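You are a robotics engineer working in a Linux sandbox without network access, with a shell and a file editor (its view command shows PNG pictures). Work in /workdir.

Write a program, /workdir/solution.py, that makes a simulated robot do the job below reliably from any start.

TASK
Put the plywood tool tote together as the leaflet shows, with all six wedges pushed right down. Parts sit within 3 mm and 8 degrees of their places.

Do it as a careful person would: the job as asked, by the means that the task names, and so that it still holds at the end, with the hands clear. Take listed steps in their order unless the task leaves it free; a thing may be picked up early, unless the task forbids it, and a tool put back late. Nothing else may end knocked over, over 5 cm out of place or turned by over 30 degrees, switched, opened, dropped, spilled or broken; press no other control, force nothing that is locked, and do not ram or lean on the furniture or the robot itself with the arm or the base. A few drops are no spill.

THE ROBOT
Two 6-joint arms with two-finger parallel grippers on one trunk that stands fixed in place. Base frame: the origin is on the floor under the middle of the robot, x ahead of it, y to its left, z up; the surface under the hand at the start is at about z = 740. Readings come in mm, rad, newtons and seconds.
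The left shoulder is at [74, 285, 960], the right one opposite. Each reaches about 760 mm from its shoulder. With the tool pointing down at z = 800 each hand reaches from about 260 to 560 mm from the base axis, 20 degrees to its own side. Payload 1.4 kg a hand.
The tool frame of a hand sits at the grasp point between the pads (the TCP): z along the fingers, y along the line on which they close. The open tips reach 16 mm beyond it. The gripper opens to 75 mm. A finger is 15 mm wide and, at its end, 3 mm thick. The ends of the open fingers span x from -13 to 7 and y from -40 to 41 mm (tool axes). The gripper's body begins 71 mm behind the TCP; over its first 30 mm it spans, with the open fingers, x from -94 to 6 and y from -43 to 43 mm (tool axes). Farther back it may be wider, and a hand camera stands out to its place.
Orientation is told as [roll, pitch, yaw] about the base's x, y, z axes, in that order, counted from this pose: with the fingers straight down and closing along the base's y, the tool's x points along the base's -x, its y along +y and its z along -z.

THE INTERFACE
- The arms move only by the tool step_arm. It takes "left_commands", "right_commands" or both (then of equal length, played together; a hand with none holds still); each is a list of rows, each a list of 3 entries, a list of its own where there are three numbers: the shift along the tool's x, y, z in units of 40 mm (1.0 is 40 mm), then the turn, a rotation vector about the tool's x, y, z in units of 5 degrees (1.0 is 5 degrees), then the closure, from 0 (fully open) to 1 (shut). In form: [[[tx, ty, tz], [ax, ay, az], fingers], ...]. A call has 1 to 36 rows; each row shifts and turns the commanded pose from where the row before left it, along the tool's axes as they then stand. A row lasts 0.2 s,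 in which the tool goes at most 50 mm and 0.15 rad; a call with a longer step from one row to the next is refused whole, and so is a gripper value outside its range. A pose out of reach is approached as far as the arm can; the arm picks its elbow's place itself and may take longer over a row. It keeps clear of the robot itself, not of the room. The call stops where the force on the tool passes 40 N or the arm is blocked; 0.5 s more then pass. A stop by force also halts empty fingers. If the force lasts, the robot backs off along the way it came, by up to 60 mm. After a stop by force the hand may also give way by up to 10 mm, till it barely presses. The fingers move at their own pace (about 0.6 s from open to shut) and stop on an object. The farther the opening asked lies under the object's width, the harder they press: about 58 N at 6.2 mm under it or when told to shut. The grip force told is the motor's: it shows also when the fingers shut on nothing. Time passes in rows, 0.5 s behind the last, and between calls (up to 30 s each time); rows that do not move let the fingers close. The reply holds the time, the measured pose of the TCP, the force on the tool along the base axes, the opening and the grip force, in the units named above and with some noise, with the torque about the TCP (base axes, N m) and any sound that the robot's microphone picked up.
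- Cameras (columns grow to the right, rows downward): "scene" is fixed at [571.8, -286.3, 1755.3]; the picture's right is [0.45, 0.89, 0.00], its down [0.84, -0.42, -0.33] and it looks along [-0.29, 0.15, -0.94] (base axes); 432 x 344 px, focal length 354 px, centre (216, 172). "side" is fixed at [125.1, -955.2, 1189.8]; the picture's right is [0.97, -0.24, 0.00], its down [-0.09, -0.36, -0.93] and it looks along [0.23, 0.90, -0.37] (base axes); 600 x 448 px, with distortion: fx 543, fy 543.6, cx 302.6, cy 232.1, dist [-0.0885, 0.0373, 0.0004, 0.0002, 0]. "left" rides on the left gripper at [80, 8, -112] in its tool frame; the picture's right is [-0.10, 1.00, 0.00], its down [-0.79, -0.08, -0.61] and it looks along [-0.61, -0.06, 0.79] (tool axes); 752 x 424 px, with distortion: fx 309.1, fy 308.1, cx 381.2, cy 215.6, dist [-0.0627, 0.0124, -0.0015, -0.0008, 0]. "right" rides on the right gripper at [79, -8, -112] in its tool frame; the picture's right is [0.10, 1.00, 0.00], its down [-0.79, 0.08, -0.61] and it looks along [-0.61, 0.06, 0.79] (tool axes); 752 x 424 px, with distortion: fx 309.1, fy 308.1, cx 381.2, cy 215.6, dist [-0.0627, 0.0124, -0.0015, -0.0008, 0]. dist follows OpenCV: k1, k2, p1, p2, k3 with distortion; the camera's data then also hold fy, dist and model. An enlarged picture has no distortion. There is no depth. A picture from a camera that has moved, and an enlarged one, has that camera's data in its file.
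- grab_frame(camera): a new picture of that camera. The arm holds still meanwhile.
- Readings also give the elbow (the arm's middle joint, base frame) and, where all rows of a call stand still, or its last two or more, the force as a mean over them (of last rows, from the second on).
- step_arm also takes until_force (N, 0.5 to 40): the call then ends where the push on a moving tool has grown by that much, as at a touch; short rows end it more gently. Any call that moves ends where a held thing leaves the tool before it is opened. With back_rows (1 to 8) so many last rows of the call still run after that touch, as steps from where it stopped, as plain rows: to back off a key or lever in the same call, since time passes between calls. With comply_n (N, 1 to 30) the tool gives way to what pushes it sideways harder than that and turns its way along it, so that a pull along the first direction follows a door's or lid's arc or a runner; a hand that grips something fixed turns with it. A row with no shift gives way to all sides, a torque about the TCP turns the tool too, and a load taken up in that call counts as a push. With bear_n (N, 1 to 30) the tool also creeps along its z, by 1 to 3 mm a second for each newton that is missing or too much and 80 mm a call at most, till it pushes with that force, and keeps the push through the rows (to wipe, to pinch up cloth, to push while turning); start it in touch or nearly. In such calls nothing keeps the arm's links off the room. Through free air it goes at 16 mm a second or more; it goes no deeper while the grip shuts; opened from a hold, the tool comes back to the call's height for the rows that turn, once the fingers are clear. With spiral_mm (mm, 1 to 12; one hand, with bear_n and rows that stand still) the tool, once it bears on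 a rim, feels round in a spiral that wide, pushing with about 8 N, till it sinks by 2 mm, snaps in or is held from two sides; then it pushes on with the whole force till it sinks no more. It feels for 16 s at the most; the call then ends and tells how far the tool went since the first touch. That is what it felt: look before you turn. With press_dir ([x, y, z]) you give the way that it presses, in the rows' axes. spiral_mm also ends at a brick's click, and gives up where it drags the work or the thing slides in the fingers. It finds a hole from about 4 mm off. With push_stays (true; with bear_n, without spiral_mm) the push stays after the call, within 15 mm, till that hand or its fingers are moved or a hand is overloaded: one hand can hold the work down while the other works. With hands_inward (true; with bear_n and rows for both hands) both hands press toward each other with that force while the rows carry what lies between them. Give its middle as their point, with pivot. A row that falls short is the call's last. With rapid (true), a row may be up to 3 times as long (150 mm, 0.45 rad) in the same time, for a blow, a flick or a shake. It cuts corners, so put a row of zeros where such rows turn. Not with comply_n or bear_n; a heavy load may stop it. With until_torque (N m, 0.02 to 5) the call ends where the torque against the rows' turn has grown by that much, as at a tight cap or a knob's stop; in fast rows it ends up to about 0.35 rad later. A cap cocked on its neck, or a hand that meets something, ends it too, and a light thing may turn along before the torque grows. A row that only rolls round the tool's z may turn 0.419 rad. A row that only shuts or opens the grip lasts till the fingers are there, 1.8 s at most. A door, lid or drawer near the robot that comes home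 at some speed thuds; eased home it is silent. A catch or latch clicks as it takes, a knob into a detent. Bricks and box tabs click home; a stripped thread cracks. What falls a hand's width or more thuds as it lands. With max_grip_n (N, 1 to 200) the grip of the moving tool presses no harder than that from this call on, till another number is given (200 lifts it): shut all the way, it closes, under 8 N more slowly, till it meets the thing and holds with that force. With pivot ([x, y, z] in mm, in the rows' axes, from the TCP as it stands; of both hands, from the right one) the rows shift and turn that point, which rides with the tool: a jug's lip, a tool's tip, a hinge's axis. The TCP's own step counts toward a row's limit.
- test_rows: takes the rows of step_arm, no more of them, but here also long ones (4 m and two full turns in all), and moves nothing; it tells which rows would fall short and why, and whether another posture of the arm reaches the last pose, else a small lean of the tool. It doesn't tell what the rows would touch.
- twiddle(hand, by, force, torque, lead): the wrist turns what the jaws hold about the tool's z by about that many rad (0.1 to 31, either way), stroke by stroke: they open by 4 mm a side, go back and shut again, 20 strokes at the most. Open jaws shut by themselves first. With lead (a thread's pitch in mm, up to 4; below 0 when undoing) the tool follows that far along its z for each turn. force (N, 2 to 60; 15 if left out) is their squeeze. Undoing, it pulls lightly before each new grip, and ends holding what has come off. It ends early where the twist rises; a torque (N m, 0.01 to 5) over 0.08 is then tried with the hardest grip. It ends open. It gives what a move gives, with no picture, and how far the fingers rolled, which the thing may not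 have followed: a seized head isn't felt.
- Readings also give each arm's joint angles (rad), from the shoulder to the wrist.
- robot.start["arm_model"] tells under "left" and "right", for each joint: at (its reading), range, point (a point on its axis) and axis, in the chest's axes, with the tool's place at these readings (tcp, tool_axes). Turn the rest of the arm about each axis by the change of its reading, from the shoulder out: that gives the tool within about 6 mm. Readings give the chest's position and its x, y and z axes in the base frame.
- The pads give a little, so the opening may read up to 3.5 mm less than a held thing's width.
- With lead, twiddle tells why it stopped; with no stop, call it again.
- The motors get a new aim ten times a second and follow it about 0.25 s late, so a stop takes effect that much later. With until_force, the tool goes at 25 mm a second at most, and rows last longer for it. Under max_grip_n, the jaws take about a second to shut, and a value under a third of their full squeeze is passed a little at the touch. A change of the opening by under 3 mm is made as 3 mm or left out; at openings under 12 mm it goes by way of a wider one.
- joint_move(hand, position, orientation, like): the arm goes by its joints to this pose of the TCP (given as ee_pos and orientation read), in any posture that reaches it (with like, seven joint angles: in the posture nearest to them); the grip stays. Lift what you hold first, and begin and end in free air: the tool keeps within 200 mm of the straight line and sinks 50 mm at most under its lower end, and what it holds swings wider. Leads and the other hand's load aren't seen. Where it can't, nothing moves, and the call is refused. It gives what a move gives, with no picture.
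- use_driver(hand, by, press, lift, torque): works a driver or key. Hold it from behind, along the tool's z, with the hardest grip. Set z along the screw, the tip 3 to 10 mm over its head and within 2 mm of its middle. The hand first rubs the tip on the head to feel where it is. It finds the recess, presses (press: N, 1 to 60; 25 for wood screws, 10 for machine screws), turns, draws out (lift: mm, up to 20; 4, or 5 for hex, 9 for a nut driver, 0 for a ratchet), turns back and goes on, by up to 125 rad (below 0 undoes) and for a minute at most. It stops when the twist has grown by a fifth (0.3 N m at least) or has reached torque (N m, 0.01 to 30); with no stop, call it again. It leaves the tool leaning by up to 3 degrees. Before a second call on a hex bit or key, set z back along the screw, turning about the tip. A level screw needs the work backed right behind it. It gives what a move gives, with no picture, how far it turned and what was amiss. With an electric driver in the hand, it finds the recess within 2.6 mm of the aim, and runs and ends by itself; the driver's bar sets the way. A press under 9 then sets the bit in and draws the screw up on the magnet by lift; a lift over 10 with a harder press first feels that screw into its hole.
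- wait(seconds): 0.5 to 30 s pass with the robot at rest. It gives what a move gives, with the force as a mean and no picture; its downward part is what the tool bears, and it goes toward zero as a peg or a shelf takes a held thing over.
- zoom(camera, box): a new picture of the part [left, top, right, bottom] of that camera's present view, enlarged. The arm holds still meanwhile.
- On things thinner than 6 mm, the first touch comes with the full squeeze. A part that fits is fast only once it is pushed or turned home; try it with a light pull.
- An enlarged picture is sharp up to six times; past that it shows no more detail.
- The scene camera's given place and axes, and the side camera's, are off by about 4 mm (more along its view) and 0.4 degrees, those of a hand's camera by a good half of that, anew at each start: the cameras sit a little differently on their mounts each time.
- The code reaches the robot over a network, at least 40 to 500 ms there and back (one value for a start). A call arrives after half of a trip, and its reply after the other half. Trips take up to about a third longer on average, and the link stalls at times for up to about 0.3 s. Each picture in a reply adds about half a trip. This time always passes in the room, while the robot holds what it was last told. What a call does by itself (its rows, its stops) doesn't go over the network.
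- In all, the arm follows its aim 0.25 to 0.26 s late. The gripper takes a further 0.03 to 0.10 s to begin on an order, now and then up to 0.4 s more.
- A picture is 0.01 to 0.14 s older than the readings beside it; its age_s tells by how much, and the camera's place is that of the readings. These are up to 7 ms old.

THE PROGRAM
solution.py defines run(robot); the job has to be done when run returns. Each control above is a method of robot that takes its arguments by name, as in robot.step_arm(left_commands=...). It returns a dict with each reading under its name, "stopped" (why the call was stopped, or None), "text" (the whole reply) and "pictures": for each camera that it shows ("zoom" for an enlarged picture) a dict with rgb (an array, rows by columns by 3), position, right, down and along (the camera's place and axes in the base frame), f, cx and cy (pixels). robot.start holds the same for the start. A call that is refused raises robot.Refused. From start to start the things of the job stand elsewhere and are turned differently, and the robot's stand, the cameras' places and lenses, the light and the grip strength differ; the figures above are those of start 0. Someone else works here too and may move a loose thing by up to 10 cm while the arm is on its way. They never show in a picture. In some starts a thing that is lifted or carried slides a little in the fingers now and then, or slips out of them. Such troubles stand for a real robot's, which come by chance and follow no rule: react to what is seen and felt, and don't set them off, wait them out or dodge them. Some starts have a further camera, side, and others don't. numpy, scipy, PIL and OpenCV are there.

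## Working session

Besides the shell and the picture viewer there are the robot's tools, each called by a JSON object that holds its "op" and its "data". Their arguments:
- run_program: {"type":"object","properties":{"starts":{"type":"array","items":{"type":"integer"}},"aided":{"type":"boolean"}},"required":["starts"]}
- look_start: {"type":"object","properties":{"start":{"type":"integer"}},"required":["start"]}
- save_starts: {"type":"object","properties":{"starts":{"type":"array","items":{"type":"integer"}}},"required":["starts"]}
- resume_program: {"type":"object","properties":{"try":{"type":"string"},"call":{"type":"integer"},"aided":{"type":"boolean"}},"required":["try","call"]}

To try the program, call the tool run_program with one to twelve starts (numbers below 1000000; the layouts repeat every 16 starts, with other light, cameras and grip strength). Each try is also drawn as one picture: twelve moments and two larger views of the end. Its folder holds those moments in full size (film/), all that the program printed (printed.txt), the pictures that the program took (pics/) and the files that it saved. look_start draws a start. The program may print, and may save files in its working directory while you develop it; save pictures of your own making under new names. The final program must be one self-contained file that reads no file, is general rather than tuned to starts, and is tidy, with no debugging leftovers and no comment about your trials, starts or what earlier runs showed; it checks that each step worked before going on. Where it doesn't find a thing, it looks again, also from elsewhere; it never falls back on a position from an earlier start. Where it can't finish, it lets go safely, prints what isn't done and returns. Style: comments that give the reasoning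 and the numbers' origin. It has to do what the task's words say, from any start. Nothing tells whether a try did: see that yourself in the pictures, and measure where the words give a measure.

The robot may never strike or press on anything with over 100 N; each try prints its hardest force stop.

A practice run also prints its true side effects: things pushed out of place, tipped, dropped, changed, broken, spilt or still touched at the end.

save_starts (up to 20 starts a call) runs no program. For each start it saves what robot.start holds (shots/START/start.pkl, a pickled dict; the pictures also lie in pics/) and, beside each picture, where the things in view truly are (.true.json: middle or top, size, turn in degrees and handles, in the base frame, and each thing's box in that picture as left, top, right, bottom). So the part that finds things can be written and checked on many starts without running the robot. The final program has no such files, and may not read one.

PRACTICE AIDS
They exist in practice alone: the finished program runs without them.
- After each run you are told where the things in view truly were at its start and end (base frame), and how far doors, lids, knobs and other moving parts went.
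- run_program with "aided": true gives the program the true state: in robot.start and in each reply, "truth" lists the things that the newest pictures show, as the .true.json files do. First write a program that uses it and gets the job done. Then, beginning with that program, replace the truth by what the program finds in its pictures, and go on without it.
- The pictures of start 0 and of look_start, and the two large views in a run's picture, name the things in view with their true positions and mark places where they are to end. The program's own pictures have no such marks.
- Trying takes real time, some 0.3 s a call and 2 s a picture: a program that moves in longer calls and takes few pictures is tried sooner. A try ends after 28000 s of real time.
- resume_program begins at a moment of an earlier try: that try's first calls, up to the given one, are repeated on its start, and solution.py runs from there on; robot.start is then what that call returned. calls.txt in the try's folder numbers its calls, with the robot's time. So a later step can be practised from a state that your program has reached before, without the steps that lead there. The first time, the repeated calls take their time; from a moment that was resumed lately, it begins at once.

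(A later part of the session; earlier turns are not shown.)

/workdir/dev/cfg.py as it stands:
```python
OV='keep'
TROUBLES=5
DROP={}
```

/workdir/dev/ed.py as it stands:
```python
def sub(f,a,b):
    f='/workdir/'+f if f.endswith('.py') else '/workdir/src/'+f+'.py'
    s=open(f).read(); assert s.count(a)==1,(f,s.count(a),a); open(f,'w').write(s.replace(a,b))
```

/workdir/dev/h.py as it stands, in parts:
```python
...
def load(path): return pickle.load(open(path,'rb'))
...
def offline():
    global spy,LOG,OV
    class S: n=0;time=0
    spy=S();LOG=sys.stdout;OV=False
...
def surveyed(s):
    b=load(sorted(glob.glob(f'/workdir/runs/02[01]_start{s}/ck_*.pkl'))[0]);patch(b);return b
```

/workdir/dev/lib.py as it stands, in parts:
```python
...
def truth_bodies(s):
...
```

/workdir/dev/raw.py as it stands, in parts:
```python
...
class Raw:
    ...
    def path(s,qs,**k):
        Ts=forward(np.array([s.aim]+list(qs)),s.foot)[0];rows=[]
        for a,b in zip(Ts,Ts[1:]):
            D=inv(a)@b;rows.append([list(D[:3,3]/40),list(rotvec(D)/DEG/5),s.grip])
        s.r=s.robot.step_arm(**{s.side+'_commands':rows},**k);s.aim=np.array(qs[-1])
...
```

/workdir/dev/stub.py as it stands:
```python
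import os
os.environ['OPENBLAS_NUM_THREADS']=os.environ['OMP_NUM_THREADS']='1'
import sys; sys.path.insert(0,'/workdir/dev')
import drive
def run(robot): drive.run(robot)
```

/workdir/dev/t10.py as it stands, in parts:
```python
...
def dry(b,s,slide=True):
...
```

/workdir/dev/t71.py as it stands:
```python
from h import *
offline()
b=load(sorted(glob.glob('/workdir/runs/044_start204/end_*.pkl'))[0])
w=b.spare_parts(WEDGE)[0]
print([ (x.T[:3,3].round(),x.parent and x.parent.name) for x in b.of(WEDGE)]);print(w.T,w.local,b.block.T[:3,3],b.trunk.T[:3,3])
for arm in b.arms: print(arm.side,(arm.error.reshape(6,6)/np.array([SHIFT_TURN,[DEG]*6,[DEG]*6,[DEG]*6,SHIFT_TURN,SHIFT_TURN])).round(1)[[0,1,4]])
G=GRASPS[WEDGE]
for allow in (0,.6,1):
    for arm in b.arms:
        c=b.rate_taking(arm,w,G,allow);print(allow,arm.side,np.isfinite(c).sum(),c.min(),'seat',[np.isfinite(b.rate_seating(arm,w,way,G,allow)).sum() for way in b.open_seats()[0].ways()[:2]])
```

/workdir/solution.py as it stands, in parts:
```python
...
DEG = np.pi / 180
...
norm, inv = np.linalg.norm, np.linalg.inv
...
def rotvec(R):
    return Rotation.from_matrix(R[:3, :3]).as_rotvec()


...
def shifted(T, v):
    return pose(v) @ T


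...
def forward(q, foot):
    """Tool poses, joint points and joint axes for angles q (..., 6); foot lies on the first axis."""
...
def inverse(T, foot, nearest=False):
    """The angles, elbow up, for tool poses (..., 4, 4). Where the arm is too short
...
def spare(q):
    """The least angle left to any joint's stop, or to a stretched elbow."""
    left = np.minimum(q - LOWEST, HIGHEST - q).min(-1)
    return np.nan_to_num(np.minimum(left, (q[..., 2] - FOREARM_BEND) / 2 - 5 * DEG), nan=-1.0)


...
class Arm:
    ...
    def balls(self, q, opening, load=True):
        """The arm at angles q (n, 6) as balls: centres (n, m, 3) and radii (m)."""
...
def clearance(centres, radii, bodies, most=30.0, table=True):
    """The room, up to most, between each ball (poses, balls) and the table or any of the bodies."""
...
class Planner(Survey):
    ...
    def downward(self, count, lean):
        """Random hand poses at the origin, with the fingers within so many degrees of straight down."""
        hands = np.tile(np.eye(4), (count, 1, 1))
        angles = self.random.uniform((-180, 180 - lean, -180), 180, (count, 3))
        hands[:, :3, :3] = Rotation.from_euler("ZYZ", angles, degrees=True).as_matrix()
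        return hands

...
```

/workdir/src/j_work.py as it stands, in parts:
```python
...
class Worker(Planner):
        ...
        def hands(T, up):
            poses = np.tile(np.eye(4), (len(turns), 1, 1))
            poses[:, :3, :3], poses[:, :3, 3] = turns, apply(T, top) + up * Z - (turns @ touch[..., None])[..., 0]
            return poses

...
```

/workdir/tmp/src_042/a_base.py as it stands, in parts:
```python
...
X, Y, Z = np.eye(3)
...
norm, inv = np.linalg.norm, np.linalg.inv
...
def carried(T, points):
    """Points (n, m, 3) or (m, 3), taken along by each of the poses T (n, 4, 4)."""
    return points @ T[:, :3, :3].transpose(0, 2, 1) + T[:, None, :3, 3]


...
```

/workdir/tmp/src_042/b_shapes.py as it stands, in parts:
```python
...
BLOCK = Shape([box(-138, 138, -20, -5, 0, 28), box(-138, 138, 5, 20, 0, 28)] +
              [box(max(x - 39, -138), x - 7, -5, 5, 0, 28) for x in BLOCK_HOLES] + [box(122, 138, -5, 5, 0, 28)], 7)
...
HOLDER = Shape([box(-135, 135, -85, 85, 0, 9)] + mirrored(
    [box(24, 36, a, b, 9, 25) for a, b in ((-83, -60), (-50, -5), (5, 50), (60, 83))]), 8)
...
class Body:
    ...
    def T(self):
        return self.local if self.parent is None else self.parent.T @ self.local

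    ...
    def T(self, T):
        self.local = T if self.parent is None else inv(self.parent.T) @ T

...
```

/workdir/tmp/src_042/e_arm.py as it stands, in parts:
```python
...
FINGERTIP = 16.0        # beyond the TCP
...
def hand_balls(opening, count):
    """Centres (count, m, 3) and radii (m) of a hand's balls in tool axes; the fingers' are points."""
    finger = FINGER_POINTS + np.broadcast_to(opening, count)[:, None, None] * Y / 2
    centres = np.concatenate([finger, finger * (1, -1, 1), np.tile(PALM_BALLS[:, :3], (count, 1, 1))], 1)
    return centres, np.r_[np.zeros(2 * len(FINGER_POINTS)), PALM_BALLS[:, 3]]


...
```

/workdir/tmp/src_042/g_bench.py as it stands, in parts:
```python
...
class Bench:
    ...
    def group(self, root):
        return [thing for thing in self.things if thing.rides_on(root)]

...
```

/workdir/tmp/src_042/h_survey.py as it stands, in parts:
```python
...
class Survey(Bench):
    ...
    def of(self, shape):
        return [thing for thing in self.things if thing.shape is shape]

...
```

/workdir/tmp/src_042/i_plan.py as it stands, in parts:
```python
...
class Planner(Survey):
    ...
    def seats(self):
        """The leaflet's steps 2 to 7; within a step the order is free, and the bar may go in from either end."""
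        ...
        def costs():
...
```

```bash
cd /workdir/dev && sed -n 1,200p lib.py | grep -n "def \|true" ; cat > t73.py <<'EOF'
from h import *
offline()
import re
for f in sorted(glob.glob('/workdir/runs/0[34]*_start*/end_*.pkl')):
    s=int(re.search(r'start(\d+)',f).group(1))
    try: b=load(f)
    except Exception as e: print(f,'X',str(e)[:40]);continue
    try:
        tb=truth_bodies(s%16)
    except Exception as e: print('T',e);continue
    tb=tb if isinstance(tb,list) else tb[0]
    blk=[t for t in tb if t.shape is BLOCK]
    if not blk or b.block is None: continue
    hs=[t for t in tb if t.shape is HOLDER]
    dh=np.mean([h.T[:2,3] for h in b.of(HOLDER)],0)-np.mean([h.T[:2,3] for h in hs],0) if len(hs)==2 else 0
    print(f.split('/')[3],'block err',(b.block.T[:2,3]-blk[0].T[:2,3]).round(1),'holders',np.round(dh,1),'feet',[a.error[:3].round(1) for a in b.arms],'mean',np.mean([a.error[:2] for a in b.arms],0).round(1),'blockx',blk[0].T[0,3].round())
EOF
python t73.py
```

```text
7:def cam_T(p):
10:def read_T(r,side): return pose(r[side+'_ee_pos'],Rotation.from_euler('xyz',r[side+'_orientation']).as_matrix()@TOOL_DOWN)
11:def overlay(fit,k=0,s=1.0,gamma=.75):
22:def sheet(ims,out,cols=2):
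27:def truth_T(t):
36:def truth_bodies(s):
39:    for f in sorted(glob.glob(f'/workdir/shots/{s%16}/pics/*.true.json')):
031_start0 block err [-3.  -0.3] holders [-0.4 -3.4] feet [array([ 9. , -3.6, -1.6]), array([ 6.6,  2.8, -0.5])] mean [ 7.8 -0.4] blockx 220.0
031_start13 block err [-0.3 -3.5] holders [ 3.6 -4.1] feet [array([ 1.8, -3.5, -0.9]), array([-10.5,  -5.1,   3. ])] mean [-4.4 -4.3] blockx 370.0
031_start2 block err [-2.6  2.4] holders [0.2 0.8] feet [array([16.8, -0.3, -3.1]), array([ 4.2,  1.7, -0.7])] mean [10.5  0.7] blockx 370.0
031_start4 block err [-17.2   3.4] holders [-4.2 -3.3] feet [array([-0.7, -5.8, -0.7]), array([-9.9, -0.6,  1. ])] mean [-5.3 -3.2] blockx 418.0
033_start16 block err [ 1.5 -3.4] holders [ 1.  -4.3] feet [array([13.5, -3.7, -1.5]), array([ 8.1,  2.4, -1.1])] mean [10.8 -0.7] blockx 220.0
033_start18 block err [-5.8  2.4] holders [0.9 2.2] feet [array([15.9,  0.1, -3.4]), array([ 4.1,  1.7, -0.3])] mean [10.   0.9] blockx 370.0
033_start24 block err [-1.6 -4. ] holders [ 2.9 -9.2] feet [array([ 11.2, -10.9,   0. ]), array([ 2.3, -8.5, -0. ])] mean [ 6.7 -9.7] blockx 390.0
033_start30 block err [-5.8 -6.1] holders [-4.4 -6.7] feet [array([-4.3, -4.5,  0. ]), array([-7.4, -6.5,  0.5])] mean [-5.8 -5.5] blockx 364.0
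034_start17 block err [-5.6 -1.9] holders [-0.4 -0.2] feet [array([-5.8, -1.6,  0.7]), array([11.9, -6.1, -0.5])] mean [ 3.  -3.9] blockx 270.0
034_start22 block err [-1.2  3.9] holders [2.4 2.3] feet [array([-0.3,  2.2, -0.2]), array([ 5. ,  6.1, -1.1])] mean [2.3 4.2] blockx 275.0
034_start25 block err [ 7.1 -0.3] holders [ 14.2 -40.1] feet [array([-5.3,  1.7,  0.7]), array([18.8, -0.6, -1.5])] mean [6.7 0.5] blockx 316.0
034_start31 block err [-3.2  5.4] holders [0.1 3. ] feet [array([-1.1,  0.6, -1. ]), array([22.1,  1.6, -0.7])] mean [10.5  1.1] blockx 320.0
035_start34 block err [-19.4  10.1] holders [-2.2  0.8] feet [array([12.1, -6.1, -3. ]), array([ 4.3, -4.6,  0.7])] mean [ 8.2 -5.3] blockx 370.0
035_start40 block err [-0.8 -0.2] holders [-0.   1.6] feet [array([ 8.6, -2.7, -0.3]), array([ 0.4, -0.1, -1.7])] mean [ 4.5 -1.4] blockx 390.0
035_start42 block err [ 1.5 -4.4] holders [ 3. -4.] feet [array([ 4. , -5.8, -2.3]), array([-2.1, -2.2, -0.8])] mean [ 1. -4.] blockx 370.0
035_start44 block err [-6.1 -0.4] holders [-3.3 -4.3] feet [array([ 7.9, -0.2, -0.5]), array([-9.9, -5.8,  0.1])] mean [-1. -3.] blockx 212.0
036_start43 block err [-0.   1.5] holders [0.8 1.5] feet [array([-6.5,  6. ,  1. ]), array([-12. ,   4.7,   0.9])] mean [-9.2  5.4] blockx 381.0
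036_start50 block err [-4.4  0.8] holders [2.8 1.3] feet [array([19.1, -0.2, -2.6]), array([ 5.6,  0.4, -0.4])] mean [12.3  0.1] blockx 370.0
036_start56 block err [-10.1  -4. ] holders [ -1.8 100.9] feet [array([ 6. , -0.7,  0.7]), array([0.7, 1.3, 0.3])] mean [3.3 0.3] blockx 390.0
036_start58 block err [-1.8 -0.2] holders [ 4.3 -2. ] feet [array([ 1.4, -8.6, -2.1]), array([ 3.3, -6. , -0. ])] mean [ 2.3 -7.3] blockx 370.0
038_start31 block err [-4.1  2. ] holders [-0.4  3.4] feet [array([-0.7,  0.5, -0.1]), array([23.4,  1.2, -3.1])] mean [11.3  0.8] blockx 320.0
038_start33 block err [-5.   6.9] holders [-6.   7.5] feet [array([-11.7,   4.5,   0.6]), array([ 4.7, -0.5, -1.7])] mean [-3.5  2. ] blockx 270.0
038_start41 block err [-13.9  -4.4] holders [-10.1  -5. ] feet [array([-23.6,  -3.4,   1. ]), array([ 3.1, -4.1, -2.2])] mean [-10.2  -3.7] blockx 316.0
038_start56 block err [-8.3 12.2] holders [-0.1  4.7] feet [array([ 6. , -1.7,  0.5]), array([1.4, 0.9, 1.3])] mean [ 3.7 -0.4] blockx 390.0
039_start46 block err [-3.9 -2.9] holders [-1.5 81.8] feet [array([-1.3, -5.5, -0.5]), array([-0.5, -7.9,  0.3])] mean [-0.9 -6.7] blockx 364.0
039_start57 block err [ 1.1 -3.3] holders [ 5.7 -2.8] feet [array([-9. , -2. ,  1.6]), array([19.7, -1.2, -2.8])] mean [ 5.4 -1.6] blockx 316.0
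039_start66 block err [-16.7   0.1] holders [-1.8  2.1] feet [array([12.6, -0.8, -3.5]), array([ 2.5,  0.4, -0.9])] mean [ 7.5 -0.2] blockx 370.0
039_start72 block err [1.  6.4] holders [6.2 4.4] feet [array([12.9,  0.8, -0.7]), array([5.8, 3.4, 1.3])] mean [9.4 2.1] blockx 390.0
040_start66 block err [-11.6   6.6] holders [-1.8  2.8] feet [array([12.5, -0.6, -3.1]), array([ 2.6,  0.5, -0.6])] mean [ 7.5 -0. ] blockx 370.0
041_start48 block err [-6.3 -9.5] holders [-4.2 -7.3] feet [array([  0. , -11.3,  -1.3]), array([ 5. , -5.4, -1. ])] mean [ 2.5 -8.3] blockx 220.0
041_start49 block err [1.3 0.6] holders [ 1.2 -2.1] feet [array([-3.4, -2.5,  0.9]), array([11.4, -8.2, -1.4])] mean [ 4.  -5.4] blockx 270.0
041_start52 block err [-16.3  -2.6] holders [-4.5 -3.5] feet [array([ 1.3, -4.1, -1. ]), array([-10.9,   0.7,   1. ])] mean [-4.8 -1.7] blockx 418.0
041_start62 block err [-1.5 -2.6] holders [ 4.  -4.1] feet [array([ 2.1, -2.7,  0.9]), array([ 3.5, -5.6,  0.4])] mean [ 2.8 -4.1] blockx 364.0
044_start204 block err [-11.6  -0.9] holders [-12.   -1.1] feet [array([-0.2,  0.5, -0.9]), array([-17.5,  -4.1,   0.9])] mean [-8.8 -1.8] blockx 212.0
044_start220 block err [-6.1 -0.7] holders [-3.5  1.7] feet [array([3.4, 2.9, 0.5]), array([-9. , -2.3,  0.4])] mean [-2.8  0.3] blockx 212.0
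```

```bash
cd /workdir && ls runs | tail -16; for r in runs/04[23]_start20[78]; do ls $r | head; cat $r/printed.txt | head; grep -n -i "reach\|short" $r/calls.txt | cut -c1-300 | head -5; done; grep -h -i "itself\|own body\|trunk" -r runs/*/calls.txt | cut -c1-250 | head
```

```text
041_start52
041_start62
042_start200
042_start201
042_start202
042_start203
043_start204
043_start205
043_start206
043_start207
043_start208
043_start209
043_start210
043_start211
044_start204
044_start220
calls.txt
film
film.png
pics
printed.txt
solution.py
Hitch: the right hand has fallen short of its aim.
The tote is together and all six wedges are down.
calls.txt
film
film.png
pics
printed.txt
solution.py
Hitch: the left hand has fallen short of its aim.
The tote is together and all six wedges are down.
```

```bash
cd /workdir && cat dev/drive.py; sed -n 80,120p dev/h.py; tail -20 runs/044_start204/calls.txt | cut -c1-200; W=200 ./lg 044_start204 | tail -40
```

```text
"""dev driver: runs the job with checkpoints; settings in /workdir/dev/cfg.py"""
import h
from h import *
class Enough(Exception): pass
def run(robot):
    cfg={};exec(open('/workdir/dev/cfg.py').read(),cfg)
    h.OV=cfg.get('OV',True)
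    h.VERBOSE=cfg.get('VERBOSE',False)
    lib.MOST_TROUBLES=cfg.get('TROUBLES',25)
    robot=begin(robot)
    step=Job.step;n=[0]
    def stepped(job):
        if job.steps: keep(f'ck_{robot.n}',job);say('CHECKPOINT',robot.n,'cpu',round(time.process_time()))
        n[0]+=1
        if n[0]>cfg.get('STEPS',999): raise Enough('steps used')
        try: return step(job)
        except ValueError: say(traceback.format_exc());raise
    Job.step=stepped
    drop=cfg.get('DROP',{}).get(int(os.getcwd().split('start')[-1].split('_')[0]))
    if drop:
        bring=Worker.bring;seen=[]
        def dropping(job,arm,seat):
            if seat.kind==drop[0] and arm.held not in seen:
                seen.append(arm.held)
                if len(seen)==drop[1]:
                    way=job.best_way(arm,seat);T=shifted(way.at(way.depth+15),60*Z+4*way.aside())@inv(arm.held.local)
                    q=arm.reach(T,2)
                    if not spare(q)>0: q=arm.angles(shifted(T,-20*Z))
                    job.make_room(arm,[T])
                    c=np.array([arm.q]+job.route(arm,q,job.obstacles(arm)));g=np.r_[0,np.cumsum(travel_time(c[1:],c[:-1]))];u=g[-1]*drop[2]
                    job.go_by(arm,list(c[1:][g[1:]<u])+[np.array([np.interp(u,g,x) for x in c.T])])
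                    say('DEV DROP',arm.held.T[:3,3].round());arm.set_opening(40);arm.set_opening(0);raise Trouble('dev drop')
            return bring(job,arm,seat)
        Worker.bring=dropping
    def main():
        if cfg.get('RESUME'):
            job=load(cfg['RESUME']);attach(job,robot);patch(job);robot.n=int(cfg['RESUME'].split('_')[-1][:-4]);job.troubles=0
        else: job=Job(robot)
        if cfg.get('EXP'): exec(open(cfg['EXP']).read(),{**vars(h),'job':job,'robot':robot});return
        job.work();keep(f'end_{robot.n}',job)
    guarded(main)
    except Exception:
        say(traceback.format_exc());print(traceback.format_exc().strip().splitlines()[-1][:200])
    keep('calls',spy.log)

_run=Arm.run
def run_(self,path):
    r=_run(self,path)
    if VERBOSE: say('      ran',len(path),'lag',((self.aim-self.q)/DEG).round(2),'F',spy.last[self.side+'_wrist_force'])
    return r
VERBOSE=False
Arm.run=run_

def patch(job):
    for a in job.arms:
        for k,v in dict(joints=None,failures=[],push=np.zeros(6),grasp=None,goal=None,tries=0,way_out=None,lie=a.held and a.held.local).items(): a.__dict__.setdefault(k,v)
    if not hasattr(job,'table_top'):
        feet=corners_of([job.block]+job.of(HOLDER));job.table_top=np.array([(feet[:,0].min(),feet[:,1].min()-190),(760,feet[:,1].max()+190)]);job.floor_place=job.floor.T
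    if not getattr(job,'walls',0):
        feet=corners_of([job.block]+job.of(HOLDER));job.walls=[Body("wall", WALL, pose(Y * y)) for y in (feet[:, 1].min() - 460, feet[:, 1].max() + 460)]
    job.__dict__.setdefault('waiting',None);job.__dict__.setdefault('missing',[]);job.__dict__.setdefault('doubted',set())
    if getattr(job,'steps',0) and not hasattr(job.steps[0][0],'kind'): job.steps=job.seats()
def surveyed(s):
    b=load(sorted(glob.glob(f'/workdir/runs/02[01]_start{s}/ck_*.pkl'))[0]);patch(b);return b
871 1328.9 s zoom
872 1329.2 s zoom
873 1331.6 s grab_frame
874 1331.8 s zoom
875 1332.3 s zoom
876 1332.8 s zoom
877 1333.2 s zoom
878 1333.4 s zoom
879 1335.9 s grab_frame
880 1336.1 s zoom
881 1336.6 s zoom
882 1337.1 s zoom
883 1337.4 s zoom
884 1337.7 s zoom
885 1340.2 s grab_frame
886 1340.4 s zoom
887 1340.9 s zoom
888 1341.3 s zoom
889 1341.7 s zoom
890 1342.0 s zoom
[ 748 1159.6] route sag 0 False
[ 755 1164.0] CHECKPOINT 755 cpu 310
[ 755 1164.0] SLIDE [7. 3.] 0 cost [1.] 0.7 right floor 1.3
[ 763 1182.5] take miss 0.37 [-0.41 0.49 0.17 -0.21 0. -0.14]
[ 764 1184.0] gap 25.2
[ 775 1193.8] CHECKPOINT 775 cpu 314
[ 775 1193.8] SLIDE [6. 0.] 0 cost [0.9] 0.6 right floor 1.2
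[ 781 1208.2] take miss 0.84 [-1.66 -0.31 0.88 0.02 -0.08 0.26]
[ 782 1209.7] gap 25.2
[ 793 1219.3] CHECKPOINT 793 cpu 318
[ 793 1219.3] SLIDE [5. 1.] -1 cost [0.9] 0.6 right floor 1.3
[ 799 1233.3] take miss 1.17 [-2.27 0.76 -1.26 -0.39 -0.29 -0.12]
[ 800 1234.8] gap 25.2
[ 804 1240.1] route sag 0 False
[ 811 1244.7] CHECKPOINT 811 cpu 321
[ 811 1244.7] SLIDE [5. 6.] -1 cost [0.9] 0.6 right floor 1.3
[ 818 1260.8] take miss 1.0 [-0.12 -1.44 1.76 0.2 0. -0.31]
[ 819 1262.2] gap 25.6
[ 830 1271.9] CHECKPOINT 830 cpu 325
[ 830 1271.9] SLIDE [5. 5.] -1 cost [0.9] 0.6 right floor 1.3
[ 836 1286.5] take miss 0.43 [-0.83 0.01 -0.91 -0.1 -0.13 -0.19]
[ 837 1287.9] gap 25.2
[ 848 1297.6] CHECKPOINT 848 cpu 329
[ 848 1297.6] TROUBLE no hand can bring a wedge to its place
[ 848 1297.6] CHECKPOINT 848 cpu 332
[ 854 1297.6] CHECKPOINT 854 cpu 332
[ 854 1297.6] SLIDE [6. 6.] -1 cost [0.9] 0.6 right floor 1.3
[ 860 1316.0] take miss 0.81 [-1.56 -0.01 -0.62 -0.1 -0.23 0.04]
[ 861 1317.4] gap 25.2
[ 872 1327.3] CHECKPOINT 872 cpu 336
[ 872 1327.3] TROUBLE no hand can bring a wedge to its place
[ 872 1327.3] CHECKPOINT 872 cpu 338
[ 878 1327.3] CHECKPOINT 878 cpu 339
[ 878 1327.3] TROUBLE no hand can bring a wedge to its place
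[ 878 1327.3] CHECKPOINT 878 cpu 341
[ 884 1327.3] CHECKPOINT 884 cpu 342
[ 884 1327.3] TROUBLE no hand can bring a wedge to its place
[ 884 1327.3] CHECKPOINT 884 cpu 344
[ 890 1327.3] CHECKPOINT 890 cpu 345
[ 890 1327.3] TROUBLE no hand can bring a wedge to its place
```

```bash
cd /workdir && cat > dev/e5.py <<'EOF'
# margin of the robot's own avoidance at the beam
rng=np.random.default_rng(1)
for arm in job.arms:
    arm.error=np.zeros(36)
    n=0
    while n<14:
        H=job.downward(1,30)[0];H[:3,3]=(330,arm.sign*rng.uniform(-60,260),rng.uniform(775,800))
        poses=np.array([shifted(H,-d*X) for d in np.arange(0,170,5.)])
        q=inverse(poses,arm.foot)
        if not (spare(q)>3*DEG).all(): continue
        c,r=arm.balls(q,32.)
        cl=clearance(c,r,[job.trunk],60,table=False)
        if cl.min()>-8: continue
        n+=1
        now=forward(arm.aim,arm.foot)[0]
        ps=[now]+list(poses)
        steps=[inv(a)@b for a,b in zip(ps,ps[1:])]
        rows=[[(s[:3,3]/40).tolist(),(rotvec(s)/(5*DEG)).tolist(),1-32/75] for s in steps]
        try: rep=robot.test_rows(**{arm.side+'_commands':rows})
        except Exception as e: say('X',str(e)[:200]);continue
        k=cl.min(1)
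        say(arm.side,H[:3,3].round(),'x',H[:3,0].round(1),'z',H[:3,2].round(1),'clear by row',{i+1:round(v) for i,v in enumerate(k) if -12<v<40},'ball',c[-1][cl[np.argmax(k<0)].argmin()].round() , cl[np.argmax(k<0)].argmin())
        say('   ',rep['text'][:420].replace('\n',' | '))
EOF
cat > dev/cfg.py <<'EOF'
OV=False
TROUBLES=5
DROP={}
EXP='/workdir/dev/e5.py'
EOF
cp dev/stub.py solution.py
```

```text
(no output)
```

{"op": "run_program", "data": {"starts": [12], "aided": true}}

```text
start 12: the program ran to its end; ended at 7 s after 28 calls; force stops 0; side effects: none; picture: runs/045_start12/film.png
truly, at the start (base frame, mm): tote floor middle [351.0, -62.0, 758.0], turned -94.0 degrees; handle bar middle [505.0, -84.0, 767.0], turned -84.0 degrees; tote end middle [327.0, 280.0, 824.0], turned 20.0 degrees; tote side middle [346.0, 228.0, 776.0], turned 20.0 degrees; tote divider middle [365.0, 176.0, 776.0], turned 20.0 degrees; tote end middle [332.0, -496.0, 824.0], turned -22.0 degrees; tote side middle [353.0, -445.0, 776.0], turned -22.0 degrees; tote divider middle [373.0, -394.0, 776.0], turned -22.0 degrees; wedge middle [210.0, 12.0, 763.0], turned 60.0 degrees; wedge middle [209.0, -87.0, 770.0], turned -88.0 degrees; wedge middle [211.0, -133.0, 770.0], turned -88.0 degrees; wedge middle [213.0, -179.0, 770.0], turned -88.0 degrees; wedge middle [252.0, -159.0, 763.0], turned 9.0 degrees; wedge middle [217.0, -271.0, 770.0], turned -88.0 degrees; wedge block middle [212.0, -156.0, 754.0], turned -88.0 degrees; left panel holder middle [346.0, 228.0, 752.0], turned -70.0 degrees
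truly, at the end (base frame, mm): tote floor middle [351.0, -62.0, 758.0], turned -94.0 degrees; handle bar middle [505.0, -84.0, 767.0], turned -84.0 degrees; tote end middle [327.0, 280.0, 824.0], turned 20.0 degrees; tote side middle [346.0, 228.0, 776.0], turned 20.0 degrees; tote divider middle [365.0, 176.0, 776.0], turned 20.0 degrees; tote end middle [332.0, -496.0, 824.0], turned -22.0 degrees; tote side middle [353.0, -445.0, 776.0], turned -22.0 degrees; tote divider middle [373.0, -394.0, 776.0], turned -22.0 degrees; wedge middle [210.0, 12.0, 763.0], turned 60.0 degrees; wedge middle [209.0, -87.0, 770.0], turned -88.0 degrees; wedge middle [211.0, -133.0, 770.0], turned -88.0 degrees; wedge middle [213.0, -179.0, 770.0], turned -88.0 degrees; wedge middle [252.0, -159.0, 763.0], turned 9.0 degrees; wedge middle [217.0, -271.0, 770.0], turned -88.0 degrees; wedge block middle [212.0, -156.0, 754.0], turned -88.0 degrees; left panel holder middle [346.0, 228.0, 752.0], turned -70.0 degrees
```

```bash
cd /workdir && cp tmp/solution_042.py solution.py; cut -c1-330 runs/045_start12/log.txt | head -70
```

```text
[   1    0.0] left [330. 104. 799.] x [0.8 0.5 0.4] z [ 0.2  0.3 -0.9] clear by row {3: 38, 4: 33, 5: 28, 6: 23, 7: 18, 8: 13, 9: 8, 10: 3, 11: -2, 12: -7} ball [ 61.  65. 842.] 352
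[   1    0.0]     left hand would fall short: row 10, 11, 12, 13, 14, 15, 16, 17, 18, 19, 20, 21, 22, 23, 24, 25, 26, 27, 28, 29, 30, 31, 32, 33, 34 (row 10: the arm would meet the robot's body; short by 4.0 mm and 0.0 rad; no clear posture reaches the last pose from here)
[   2    0.0] left [330. -14. 799.] x [-0.8 -0.6  0.1] z [-0.1 -0.  -1. ] clear by row {22: 36, 23: 31, 24: 26, 25: 21, 26: 16, 27: 11, 28: 6, 29: 1, 30: -3, 31: -8, 32: -11} ball [143.  11. 842.] 95
[   2    0.0]     left hand would fall short: row 28, 29, 30, 31, 32, 33, 34 (row 28: the arm would meet the robot's body; short by 7.0 mm and 0.0 rad; no clear posture reaches the last pose from here)
[   3    0.0] left [330.  40. 786.] x [-0.9 -0.4 -0.1] z [ 0.1  0.1 -1. ] clear by row {4: 36, 5: 31, 6: 26, 7: 26, 8: 25, 9: 25, 10: 25, 11: 25, 12: 25, 13: 25, 14: 25, 15: 25, 16: 25, 17: 25, 18: 25, 19: 25, 20: 25, 21: 25, 22: 25, 23: 24, 24: 19, 25: 14, 26: 9, 27: 4, 28: 0, 29: -2, 30: -7, 31: -11} ball [147.  65. 863.] 381
[   3    0.0]     left hand would fall short: row 28, 29, 30, 31, 32, 33, 34 (row 28: the arm would meet the robot's body; short by 6.0 mm and 0.0 rad; no clear posture reaches the last pose from here)
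[   4    0.0] left [330. 205. 785.] x [-0.9  0.4  0.1] z [-0.1  0.  -1. ] clear by row {19: 35, 20: 30, 21: 25, 22: 20, 23: 15, 24: 10, 25: 5, 26: 0, 27: -2, 28: -3, 29: -8} ball [ 94. 229. 914.] 391
[   4    0.0]     left hand would fall short: row 30, 31, 32, 33, 34 (row 30: the arm would meet the robot's body; short by 5.0 mm and 0.0 rad; no clear posture reaches the last pose from here)
[   5    0.0] left [330. 116. 776.] x [-0.7 -0.7 -0.1] z [-0.3  0.4 -0.9] clear by row {17: 37, 18: 32, 19: 27, 20: 22, 21: 17, 22: 12, 23: 12, 24: 12, 25: 7, 26: 4, 27: 4, 28: 4, 29: 4, 30: 4, 31: -1, 32: -6, 33: -11} ball [149. 122. 796.] 45
[   5    0.0]     left hand would fall short: row 29, 30, 31, 32, 33, 34 (row 29: the arm would meet the robot's body; short by 5.0 mm and 0.0 rad; no clear posture reaches the last pose from here)
[   6    0.0] left [330. 181. 788.] x [ 0.7  0.7 -0.1] z [-0.  -0.1 -1. ] clear by row {8: 38, 9: 33, 10: 28, 11: 23, 12: 18, 13: 13, 14: 8, 15: 3, 16: -2, 17: -3, 18: -3, 19: -4, 20: -9, 21: -9, 22: -10} ball [ 74. 139. 847.] 297
[   6    0.0]     left hand would fall short: row 14, 15, 16, 17, 18, 19, 20, 21, 22, 23, 24, 25, 26, 27, 28, 29, 30, 31, 32, 33, 34 (row 14: the arm would meet the robot's body; short by 5.0 mm and 0.0 rad; no clear posture reaches the last pose from here)
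[   7    0.0] left [330. -17. 785.] x [0.7 0.6 0.3] z [ 0.2  0.2 -0.9] clear by row {4: 37, 5: 32, 6: 27, 7: 22, 8: 17, 9: 12, 10: 7, 11: 2, 12: -3, 13: -8} ball [ 65. -63. 830.] 352
[   7    0.0]     left hand would fall short: row 11, 12, 13, 14, 15, 16, 17, 18, 19, 20, 21, 22, 23, 24, 25, 26, 27, 28, 29, 30, 31, 32, 33, 34 (row 11: the arm would meet the robot's body; short by 8.0 mm and 0.0 rad; no clear posture reaches the last pose from here)
[   8    0.0] left [330. 113. 782.] x [-1.  -0.2 -0.1] z [ 0.1 -0.2 -1. ] clear by row {2: 39, 3: 34, 4: 29, 5: 24, 6: 22, 7: 22, 8: 22, 9: 22, 10: 22, 11: 22, 12: 22, 13: 22, 14: 22, 15: 22, 16: 22, 17: 22, 18: 22, 19: 22, 20: 22, 21: 22, 22: 22, 23: 22, 24: 22, 25: 18, 26: 13, 27: 8, 28: 3, 29: -2, 30: -7, 31: -12} ball [151. 
[   8    0.0]     left hand would fall short: row 30, 31, 32, 33, 34 (row 30: the arm would meet the robot's body; short by 6.0 mm and 0.0 rad; no clear posture reaches the last pose from here)
[   9    0.0] left [330. 136. 798.] x [-0.4 -0.9  0.1] z [-0.  -0.1 -1. ] clear by row {18: 39, 19: 34, 20: 29, 21: 24, 22: 19, 23: 14, 24: 10, 25: 7, 26: 2, 27: -3, 28: -5, 29: -10, 30: -12} ball [128. 150. 845.] 119
[   9    0.0]     left hand would fall short: row 24, 25, 26, 27, 28, 29, 30, 31, 32, 33, 34 (row 24: the arm would meet the robot's body; short by 7.0 mm and 0.0 rad; no clear posture reaches the last pose from here)
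[  10    0.0] left [330. -47. 788.] x [-0.7  0.6 -0.4] z [ 0.2 -0.4 -0.9] clear by row {4: 38, 5: 33, 6: 28, 7: 23, 8: 18, 9: 13, 10: 8, 11: 3, 12: -2, 13: -5, 14: -5, 15: -6, 16: -7, 17: -7, 18: -7, 19: -7, 20: -7, 21: -7, 22: -7, 23: -7, 24: -7, 25: -7, 26: -7, 27: -8, 28: -11} ball [ 71.  42. 863.] 391
[  10    0.0]     left hand would fall short: row 16, 17, 18, 19, 20, 21, 22, 23, 24, 25, 26, 27, 28, 29, 30, 31, 32, 33, 34 (row 16: the arm would meet the robot's body; short by 7.0 mm and 0.0 rad; no clear posture reaches the last pose from here)
[  11    0.0] left [330.  87. 777.] x [0.1 0.9 0.4] z [-0.1  0.4 -0.9] clear by row {18: 38, 19: 33, 20: 28, 21: 23, 22: 18, 23: 13, 24: 8, 25: 3, 26: -2, 27: -7} ball [136. -20. 819.] 352
[  11    0.0]     left hand would fall short: row 23, 24, 25, 26, 27, 28, 29, 30, 31, 32, 33, 34 (row 23: the arm would meet the robot's body; short by 7.0 mm and 0.0 rad; no clear posture reaches the last pose from here)
[  12    0.0] left [330. 130. 782.] x [-0.8  0.6 -0.2] z [ 0.3  0.2 -0.9] clear by row {1: 34, 2: 29, 3: 24, 4: 19, 5: 14, 6: 9, 7: 9, 8: 9, 9: 9, 10: 9, 11: 9, 12: 9, 13: 9, 14: 9, 15: 9, 16: 9, 17: 9, 18: 9, 19: 9, 20: 9, 21: 9, 22: 9, 23: 5, 24: 0, 25: -5, 26: -10} ball [128.  88. 843.] 377
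[  12    0.0]     left hand would fall short: row 24, 25, 26, 27, 28, 29, 30, 31, 32, 33, 34 (row 24: the arm would meet the robot's body; short by 6.0 mm and 0.0 rad; no clear posture reaches the last pose from here)
[  13    0.0] left [330. 209. 788.] x [-0.5  0.9 -0. ] z [-0. -0. -1.] clear by row {13: 39, 14: 39, 15: 39, 16: 39, 17: 39, 18: 39, 19: 36, 20: 31, 21: 26, 22: 21, 23: 16, 24: 11, 25: 6, 26: 2, 27: -2, 28: -7, 29: -11} ball [128. 196. 841.] 323
[  13    0.0]     left hand would fall short: row 24, 25, 26, 27, 28, 29, 30, 31, 32, 33, 34 (row 24: the arm would meet the robot's body; short by 5.0 mm and 0.0 rad; no clear posture reaches the last pose from here)
[  14    0.0] left [330. 103. 794.] x [-0.4 -0.9  0.2] z [-0.2 -0.1 -1. ] clear by row {20: 40, 21: 35, 22: 30, 23: 25, 24: 20, 25: 15, 26: 10, 27: 5, 28: 0, 29: -5, 30: -9, 31: -12} ball [135. 120. 845.] 119
[  14    0.0]     left hand would fall short: row 25, 26, 27, 28, 29, 30, 31, 32, 33, 34 (row 25: the arm would meet the robot's body; short by 5.0 mm and 0.0 rad; no clear posture reaches the last pose from here)
[  15    0.0] right [330.  13. 795.] x [-0.9  0.4 -0. ] z [ 0. -0. -1.] clear by row {22: 37, 23: 32, 24: 27, 25: 22, 26: 17, 27: 12, 28: 8, 29: 3, 30: -2, 31: -6, 32: -10} ball [144. -21. 848.] 323
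[  15    0.0]     right hand would fall short: row 1, 2, 3, 4, 5, 6, 7, 8, 9, 10, 11, 12, 13, 14, 15, 16, 17, 18, 19, 20, 21, 22, 23, 24, 25, 26, 27, 28, 29, 30, 31, 32, 33, 34 (row 1: the arm would meet the other arm; short by 111.0 mm and 0.122 rad; no clear posture reaches the last pose from here)
[  16    0.0] right [ 330. -159.  795.] x [ 0.9 -0.4  0.2] z [ 0.2 -0.1 -1. ] clear by row {3: 39, 4: 34, 5: 29, 6: 24, 7: 19, 8: 14, 9: 9, 10: 4, 11: -1, 12: -6, 13: -10} ball [  62. -146.  853.] 356
[  16    0.0]     right hand would fall short: row 11, 12, 13, 14, 15, 16, 17, 18, 19, 20, 21, 22, 23, 24, 25, 26, 27, 28, 29, 30, 31, 32, 33, 34 (row 11: the arm would meet the robot's body; short by 6.0 mm and 0.0 rad; no clear posture reaches the last pose from here)
[  17    0.0] right [330.  -1. 795.] x [-0.4 -0.9  0. ] z [-0.3  0.1 -1. ] clear by row {22: 36, 23: 31, 24: 26, 25: 21, 26: 16, 27: 11, 28: 6, 29: 1, 30: -4, 31: -8} ball [142.   2. 844.] 95
[  17    0.0]     right hand would fall short: row 1, 2, 3, 4, 5, 6, 7, 8, 9, 10, 11, 12, 13, 14, 15, 16, 17, 18, 19, 20, 21, 22, 23, 24, 25, 26, 27, 28, 29, 30, 31, 32, 33, 34 (row 1: the arm would meet the other arm; short by 132.0 mm and 0.489 rad; no clear posture reaches the last pose from here)
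[  18    0.0] right [ 330. -220.  787.] x [-0.3 -1.  -0.1] z [-0.4  0.2 -0.9] clear by row {22: 35, 23: 30, 24: 25, 25: 20, 26: 15, 27: 12, 28: 8, 29: 4, 30: 0, 31: -5, 32: -8} ball [ 145. -221.  800.] 33
[  18    0.0]     right hand would fall short: row 27, 28, 29, 30, 31, 32, 33, 34 (row 27: the arm would meet the robot's body; short by 5.0 mm and 0.0 rad; no clear posture reaches the last pose from here)
[  19    0.0] right [330. -28. 775.] x [-0.9  0.5  0. ] z [-0.  0. -1.] clear by row {8: 35, 9: 30, 10: 30, 11: 30, 12: 30, 13: 30, 14: 30, 15: 30, 16: 30, 17: 30, 18: 30, 19: 30, 20: 30, 21: 30, 22: 30, 23: 29, 24: 24, 25: 19, 26: 14, 27: 9, 28: 4, 29: -1, 30: -6, 31: -11} ball [152. -59. 851.] 377
[  19    0.0]     right hand would fall short: row 1, 2, 3, 4, 5, 6, 7, 8, 9, 10, 11, 12, 13, 14, 15, 16, 17, 18, 19, 20, 21, 22, 23, 24, 25, 26, 27, 28, 29, 30, 31, 32, 33, 34 (row 1: the arm would meet the other arm; short by 36.0 mm and 0.07 rad; no clear posture reaches the last pose from here)
[  20    0.0] right [ 330. -147.  793.] x [-0.8  0.6  0. ] z [-0.  0. -1.] clear by row {21: 37, 22: 32, 23: 27, 24: 22, 25: 17, 26: 12, 27: 7, 28: 3, 29: -2, 30: -7, 31: -10} ball [ 138. -176.  846.] 323
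[  20    0.0]     right hand would fall short: row 27, 28, 29, 30, 31, 32, 33, 34 (row 27: the arm would meet the robot's body; short by 4.0 mm and 0.0 rad; no clear posture reaches the last pose from here)
[  21    0.0] right [ 330. -207.  782.] x [ 0.1 -1.   0. ] z [-0. -0. -1.] clear by row {16: 40, 17: 35, 18: 30, 19: 25, 20: 20, 21: 15, 22: 10, 23: 5, 24: 0, 25: -5, 26: -6, 27: -9} ball [ 128. -123.  857.] 356
[  21    0.0]     right hand would fall short: row 22, 23, 24, 25, 26, 27, 28, 29, 30, 31, 32, 33, 34 (row 22: the arm would meet the robot's body; short by 8.0 mm and 0.0 rad; no clear posture reaches the last pose from here)
[  22    0.0] right [ 330. -156.  798.] x [-0.5  0.9  0.2] z [-0.   0.3 -1. ] clear by row {19: 35, 20: 30, 21: 25, 22: 20, 23: 15, 24: 10, 25: 5, 26: 3, 27: -2, 28: -7, 29: -9} ball [ 128. -182.  846.] 323
[  22    0.0]     right hand would fall short: row 24, 25, 26, 27, 28, 29, 30, 31, 32, 33, 34 (row 24: the arm would meet the robot's body; short by 6.0 mm and 0.0 rad; no clear posture reaches the last pose from here)
[  23    0.0] right [ 330. -151.  781.] x [ 0.7 -0.7  0.3] z [ 0.2 -0.2 -1. ] clear by row {5: 37, 6: 32, 7: 27, 8: 22, 9: 17, 10: 12, 11: 7, 12: 2, 13: -3, 14: -8} ball [  70. -101.  831.] 356
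[  23    0.0]     right hand would fall short: row 8, 9, 10, 11, 12, 13, 14, 15, 16, 17, 18, 19, 20, 21, 22, 23, 24, 25, 26, 27, 28, 29, 30, 31, 32, 33, 34 (row 8: the arm would meet the other arm; short by 6.0 mm and 0.0 rad; no clear posture reaches the last pose from here)
[  24    0.0] right [ 330. -186.  780.] x [ 0.4 -0.9  0. ] z [ 0.3  0.1 -0.9] clear by row {6: 36, 7: 31, 8: 26, 9: 21, 10: 16, 11: 11, 12: 6, 13: 1, 14: -4, 15: -9} ball [  75. -133.  836.] 356
[  24    0.0]     right hand would fall short: row 12, 13, 14, 15, 16, 17, 18, 19, 20, 21, 22, 23, 24, 25, 26, 27, 28, 29, 30, 31, 32, 33, 34 (row 12: the arm would meet the robot's body; short by 4.0 mm and 0.0 rad; no clear posture reaches the last pose from here)
[  25    0.0] right [ 330. -206.  777.] x [-0.   1.   0.3] z [-0.3  0.3 -0.9] clear by row {22: 36, 23: 31, 24: 26, 25: 22, 26: 17, 27: 12, 28: 7, 29: 2, 30: -3, 31: -8} ball [ 143. -217.  833.] 295
[  25    0.0]     right hand would fall short: row 26, 27, 28, 29, 30, 31, 32, 33, 34 (row 26: the arm would meet the robot's body; short by 3.0 mm and 0.0 rad; no clear posture reaches the last pose from here)
[  26    0.0] right [330. -67. 775.] x [ 0.8 -0.5 -0.3] z [-0.3  0.1 -0.9] clear by row {11: 35, 12: 30, 13: 25, 14: 20, 15: 15, 16: 10, 17: 9, 18: 6, 19: 6, 20: 3, 21: -1, 22: -1, 23: -4, 24: -6, 25: -11} ball [ 98. -61. 849.] 97
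[  26    0.0]     right hand would fall short: row 1, 2, 3, 4, 5, 6, 7, 8, 9, 10, 11, 12, 13, 14, 15, 16, 17, 18, 19, 20, 21, 22, 23, 24, 25, 26, 27, 28, 29, 30, 31, 32, 33, 34 (row 1: the arm would meet the other arm; short by 48.0 mm and 0.419 rad; no clear posture reaches the last pose from here)
[  27    0.0] right [330. -24. 786.] x [ 0.9 -0.3  0. ] z [ 0.1  0.  -1. ] clear by row {5: 36, 6: 31, 7: 26, 8: 21, 9: 16, 10: 11, 11: 6, 12: 1, 13: -4, 14: -8} ball [ 69. -31. 855.] 356
[  27    0.0]     right hand would fall short: row 1, 2, 3, 4, 5, 6, 7, 8, 9, 10, 11, 12, 13, 14, 15, 16, 17, 18, 19, 20, 21, 22, 23, 24, 25, 26, 27, 28, 29, 30, 31, 32, 33, 34 (row 1: the arm would meet the other arm; short by 162.0 mm and 1.431 rad; no clear posture reaches the last pose from here)
[  28    0.0] right [330.  26. 791.] x [ 0.7 -0.8  0. ] z [ 0. -0. -1.] clear by row {7: 38, 8: 33, 9: 28, 10: 23, 11: 18, 12: 13, 13: 8, 14: 3, 15: -1, 16: -5, 17: -10, 18: -11, 19: -11} ball [ 82.  71. 862.] 356
[  28    0.0]     right hand would fall short: row 1, 2, 3, 4, 5, 6, 7, 8, 9, 10, 11, 12, 13, 14, 15, 16, 17, 18, 19, 20, 21, 22, 23, 24, 25, 26, 27, 28, 29, 30, 31, 32, 33, 34 (row 1: the arm would meet the other arm; short by 199.0 mm and 1.292 rad; no clear posture reaches the last pose from here)
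```

```bash
cd /workdir && cat dev/ed.py && cat > tmp/e045.py <<'EOF'
import sys;sys.path.insert(0,'/workdir/dev')
from ed import sub
sub('i_plan','''            centres, radii = arm.balls(q[able], np.broadcast_to(opening, len(hands))[able], load=False)
            # The fingertips are placed by sight; farther from them, errors of angle add up.
            need = 1.2 + 0.06 * norm(centres - carried(hands[able], FINGERTIP * Z[None]), axis=2)
            room = (clearance(centres, radii, bodies) - np.minimum(need, 14)).min(1)
''','''            centres, radii = arm.balls(q[able], opening[able], load=False)
            # The fingertips are placed by sight; farther from them, errors of angle add up.
            need = np.minimum(1.2 + 0.06 * norm(centres - carried(hands[able], FINGERTIP * Z[None]), axis=2), 14)
            room = (clearance(centres, radii, [body for body in bodies if body is not self.trunk]) - need).min(1)
            # The trunk's place among the things is only as good as the scene camera's, to some 10 mm, and
            # the robot doesn't run into itself; so room that seems to be lacking there counts for little.
            by_trunk = np.minimum((clearance(centres, radii, [self.trunk], table=False) - need).min(1),
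                                  self.leeway(arm, q[able], opening[able]))
            room = np.minimum(room, np.maximum(by_trunk, by_trunk / 6))
''')
sub('i_plan','''class Planner(Survey):
''','''class Planner(Survey):
    def leeway(self, arm, q, opening):
        """How much nearer to the trunk the robot would let the hand go; by its readings it keeps some 10 mm off."""
        centres, radii = hand_balls(opening, len(q))
        return clearance(carried(forward(q, arm.foot)[0], centres), radii, [self.trunk], table=False).min(1) - 10

''')
sub('i_plan','''        handles = [self.floor]
        for seat in self.steps[0]:''','''        costs[norm(ways * (1, 1, 0, 0, 0, 140), axis=1) < 12] = np.inf      # so little is lost in the joints' give
        handles = [self.floor]
        for seat in self.steps[0]:''')
EOF
python tmp/e045.py; grep -n "self.strain\|\.strain(" src/*.py; cd dev; python t71.py | tail -6
```

```text
def sub(f,a,b):
    f='/workdir/'+f if f.endswith('.py') else '/workdir/src/'+f+'.py'
    s=open(f).read(); assert s.count(a)==1,(f,s.count(a),a); open(f,'w').write(s.replace(a,b))
src/i_plan.py:197:                costs = self.strain(arm, hands[k], np.broadcast_to(opening, len(k))[k], bodies, allow)
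0 left 0 inf seat [np.int64(76), np.int64(76)]
0 right 0 inf seat [np.int64(6), np.int64(6)]
0.6 left 13 1.634684471628622 seat [np.int64(110), np.int64(110)]
0.6 right 59 1.4579894596306 seat [np.int64(24), np.int64(24)]
1 left 30 1.5962488932787455 seat [np.int64(142), np.int64(142)]
1 right 144 1.4579894596306 seat [np.int64(29), np.int64(29)]
```

```bash
cd /workdir/dev && cat > t74.py <<'EOF'
from t10 import *
for a in sys.argv[1:]:
    s,dx,da=[int(v) for v in a.split(',')]
    b=surveyed(s);b.steps=b.seats()
    for t in b.things:
        if t.parent is None: t.T=shifted(t.T,dx*X)
    for arm in b.arms: arm.error[0]+=dx+da
    b.table_top[:,0]+=dx
    dry(b,a,1)
EOF
(timeout 550 python t74.py 0,0,0 12,0,0 12,-10,0 0,-10,10 > ../tmp/d1.txt &  timeout 550 python t74.py 0,-10,0 12,-10,10 3,-10,0 3,0,10 > ../tmp/d2.txt; wait); cat ../tmp/d1.txt ../tmp/d2.txt
```

```text
[   0    0.0] SLIDE [-1. 79.] -4 cost [4.1] 1.4 right floor 0.1
0,0,0 bl:r0.9/5 bl:r2.2/20 bl:r6.2/10A0.6 ta[502.  97.]:l4.3/-20 bl:l5.6/-60A3.1 SLIDE[ 372. -174.]4>[370. -94.]-0 en:l1.8/-20 en:r1.8/-20 ta[ 288. -318.]:r0.6/0A0.0 we:r4.4/5 ta[ 297. -567.]:r0.6/0 we:r2.7/25 ta[ 408. -342.]:r0.8/0 we:r4.5/5 ta[376. 393.]:l1.0/0 we:l5.3/-45A2.1 si:l1.1/-10 si:r0.8/-10 di:l1.0/-20 di:r0.7/-10 ba:r0.9/10w20 we:r3.5/0A1.5 we:l3.0/-35 224 s
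[   0    0.0] SLIDE [28. -4.] 3 cost [2.8] 0.4 right floor 0.1
12,0,0 bl:r0.8/5 bl:r2.1/15 SLIDE[353. -61.]-4>[381. -65.]-0 en:l1.8/-20 en:r1.8/-20 ta[ 390. -313.]:r0.6/5 we:r4.4/5 ta[ 349. -292.]:r0.6/5 we:r4.5/5 ta[ 332. -287.]:r0.9/10 we:r5.8/6A0.6 ta[299. 401.]:l1.0/0 we:l4.9/25 si:l1.0/-10 si:r1.0/-10 di:l0.9/-20 di:r0.7/-10 ba:r1.1/10w20 we:r5.6/-12A2.9 we:r4.4/-1A1.7 203 s
[   0    0.0] SLIDE [32. -1.] 3 cost [4.] 0.6 right floor 0.1
[   0    0.0] SLIDE [ 2. 80.] -5 cost [4.7] 1.9 right floor 0.1
0,-10,0 bl:r0.9/5 bl:r2.6/30 bl:r6.3/25A0.6 ta[ 341. -594.]:r1.7/-10 ta[566. 132.]:r2.9/-45 ta[548. 213.]:l1.9/40 bl:l2.8/-20A0.6 SLIDE[ 362. -174.]4>[364. -94.]-0 en:l1.8/-20 en:r1.8/-20 ta[ 298. -313.]:r0.6/5 we:r4.4/5 ta[ 299. -324.]:r0.7/5 we:r4.9/5 ta[ 325. -588.]:r1.3/5 we:r3.2/25 ta[287. 391.]:l1.4/5 we:l7.8/30A2.5 si:l1.1/-10 si:r0.9/-10 di:l1.1/-20 di:r0.7/-10 ba:r1.0/10w20 we:r3.9/-1A1.7 we:l3.2/-35 225 s
[   0    0.0] SLIDE [32. -1.] 3 cost [4.] 0.6 right floor 0.1
12,-10,10 bl:r1.4/10 bl:r2.1/15 SLIDE[343. -61.]-4>[375. -62.]-1 en:l1.8/-20 en:r1.8/-20 ta[296. 341.]:l0.7/10 we:l4.7/25 ta[ 382. -313.]:r0.8/10 we:r3.7/25 ta[ 552. -372.]:r1.1/15 we:r1.8/-55 ta[ 274. -573.]:r1.6/5 we:r5.9/6A0.6 si:l0.9/-10 si:r0.9/-10 di:l0.9/-20 di:r0.7/-10 ba:r1.1/10w20 we:l4.5/-1A1.7 we:r3.8/-25 190 s
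[   0    0.0] SLIDE [ 23. -27.] 12 cost [5.5] 0.1 left floor 0.1
3,-10,0 bl:l2.3/20 bl:l3.3/20 SLIDE[360.  36.]-12>[383.   8.]-0 en:l1.8/-20 en:r1.8/-20 we:r6.7/20 we:l3.7/30 we:r6.4/5 we:l3.6/30 si:l1.5/-30 si:r0.8/-10 di:r0.8/-10 di:l0.8/-10 ba:l1.2/20w20 we:r2.6/-35 we:l2.1/-40 56 s
[   0    0.0] SLIDE [ 15. -21.] 13 cost [4.9] 0.0 left floor 0.1
```

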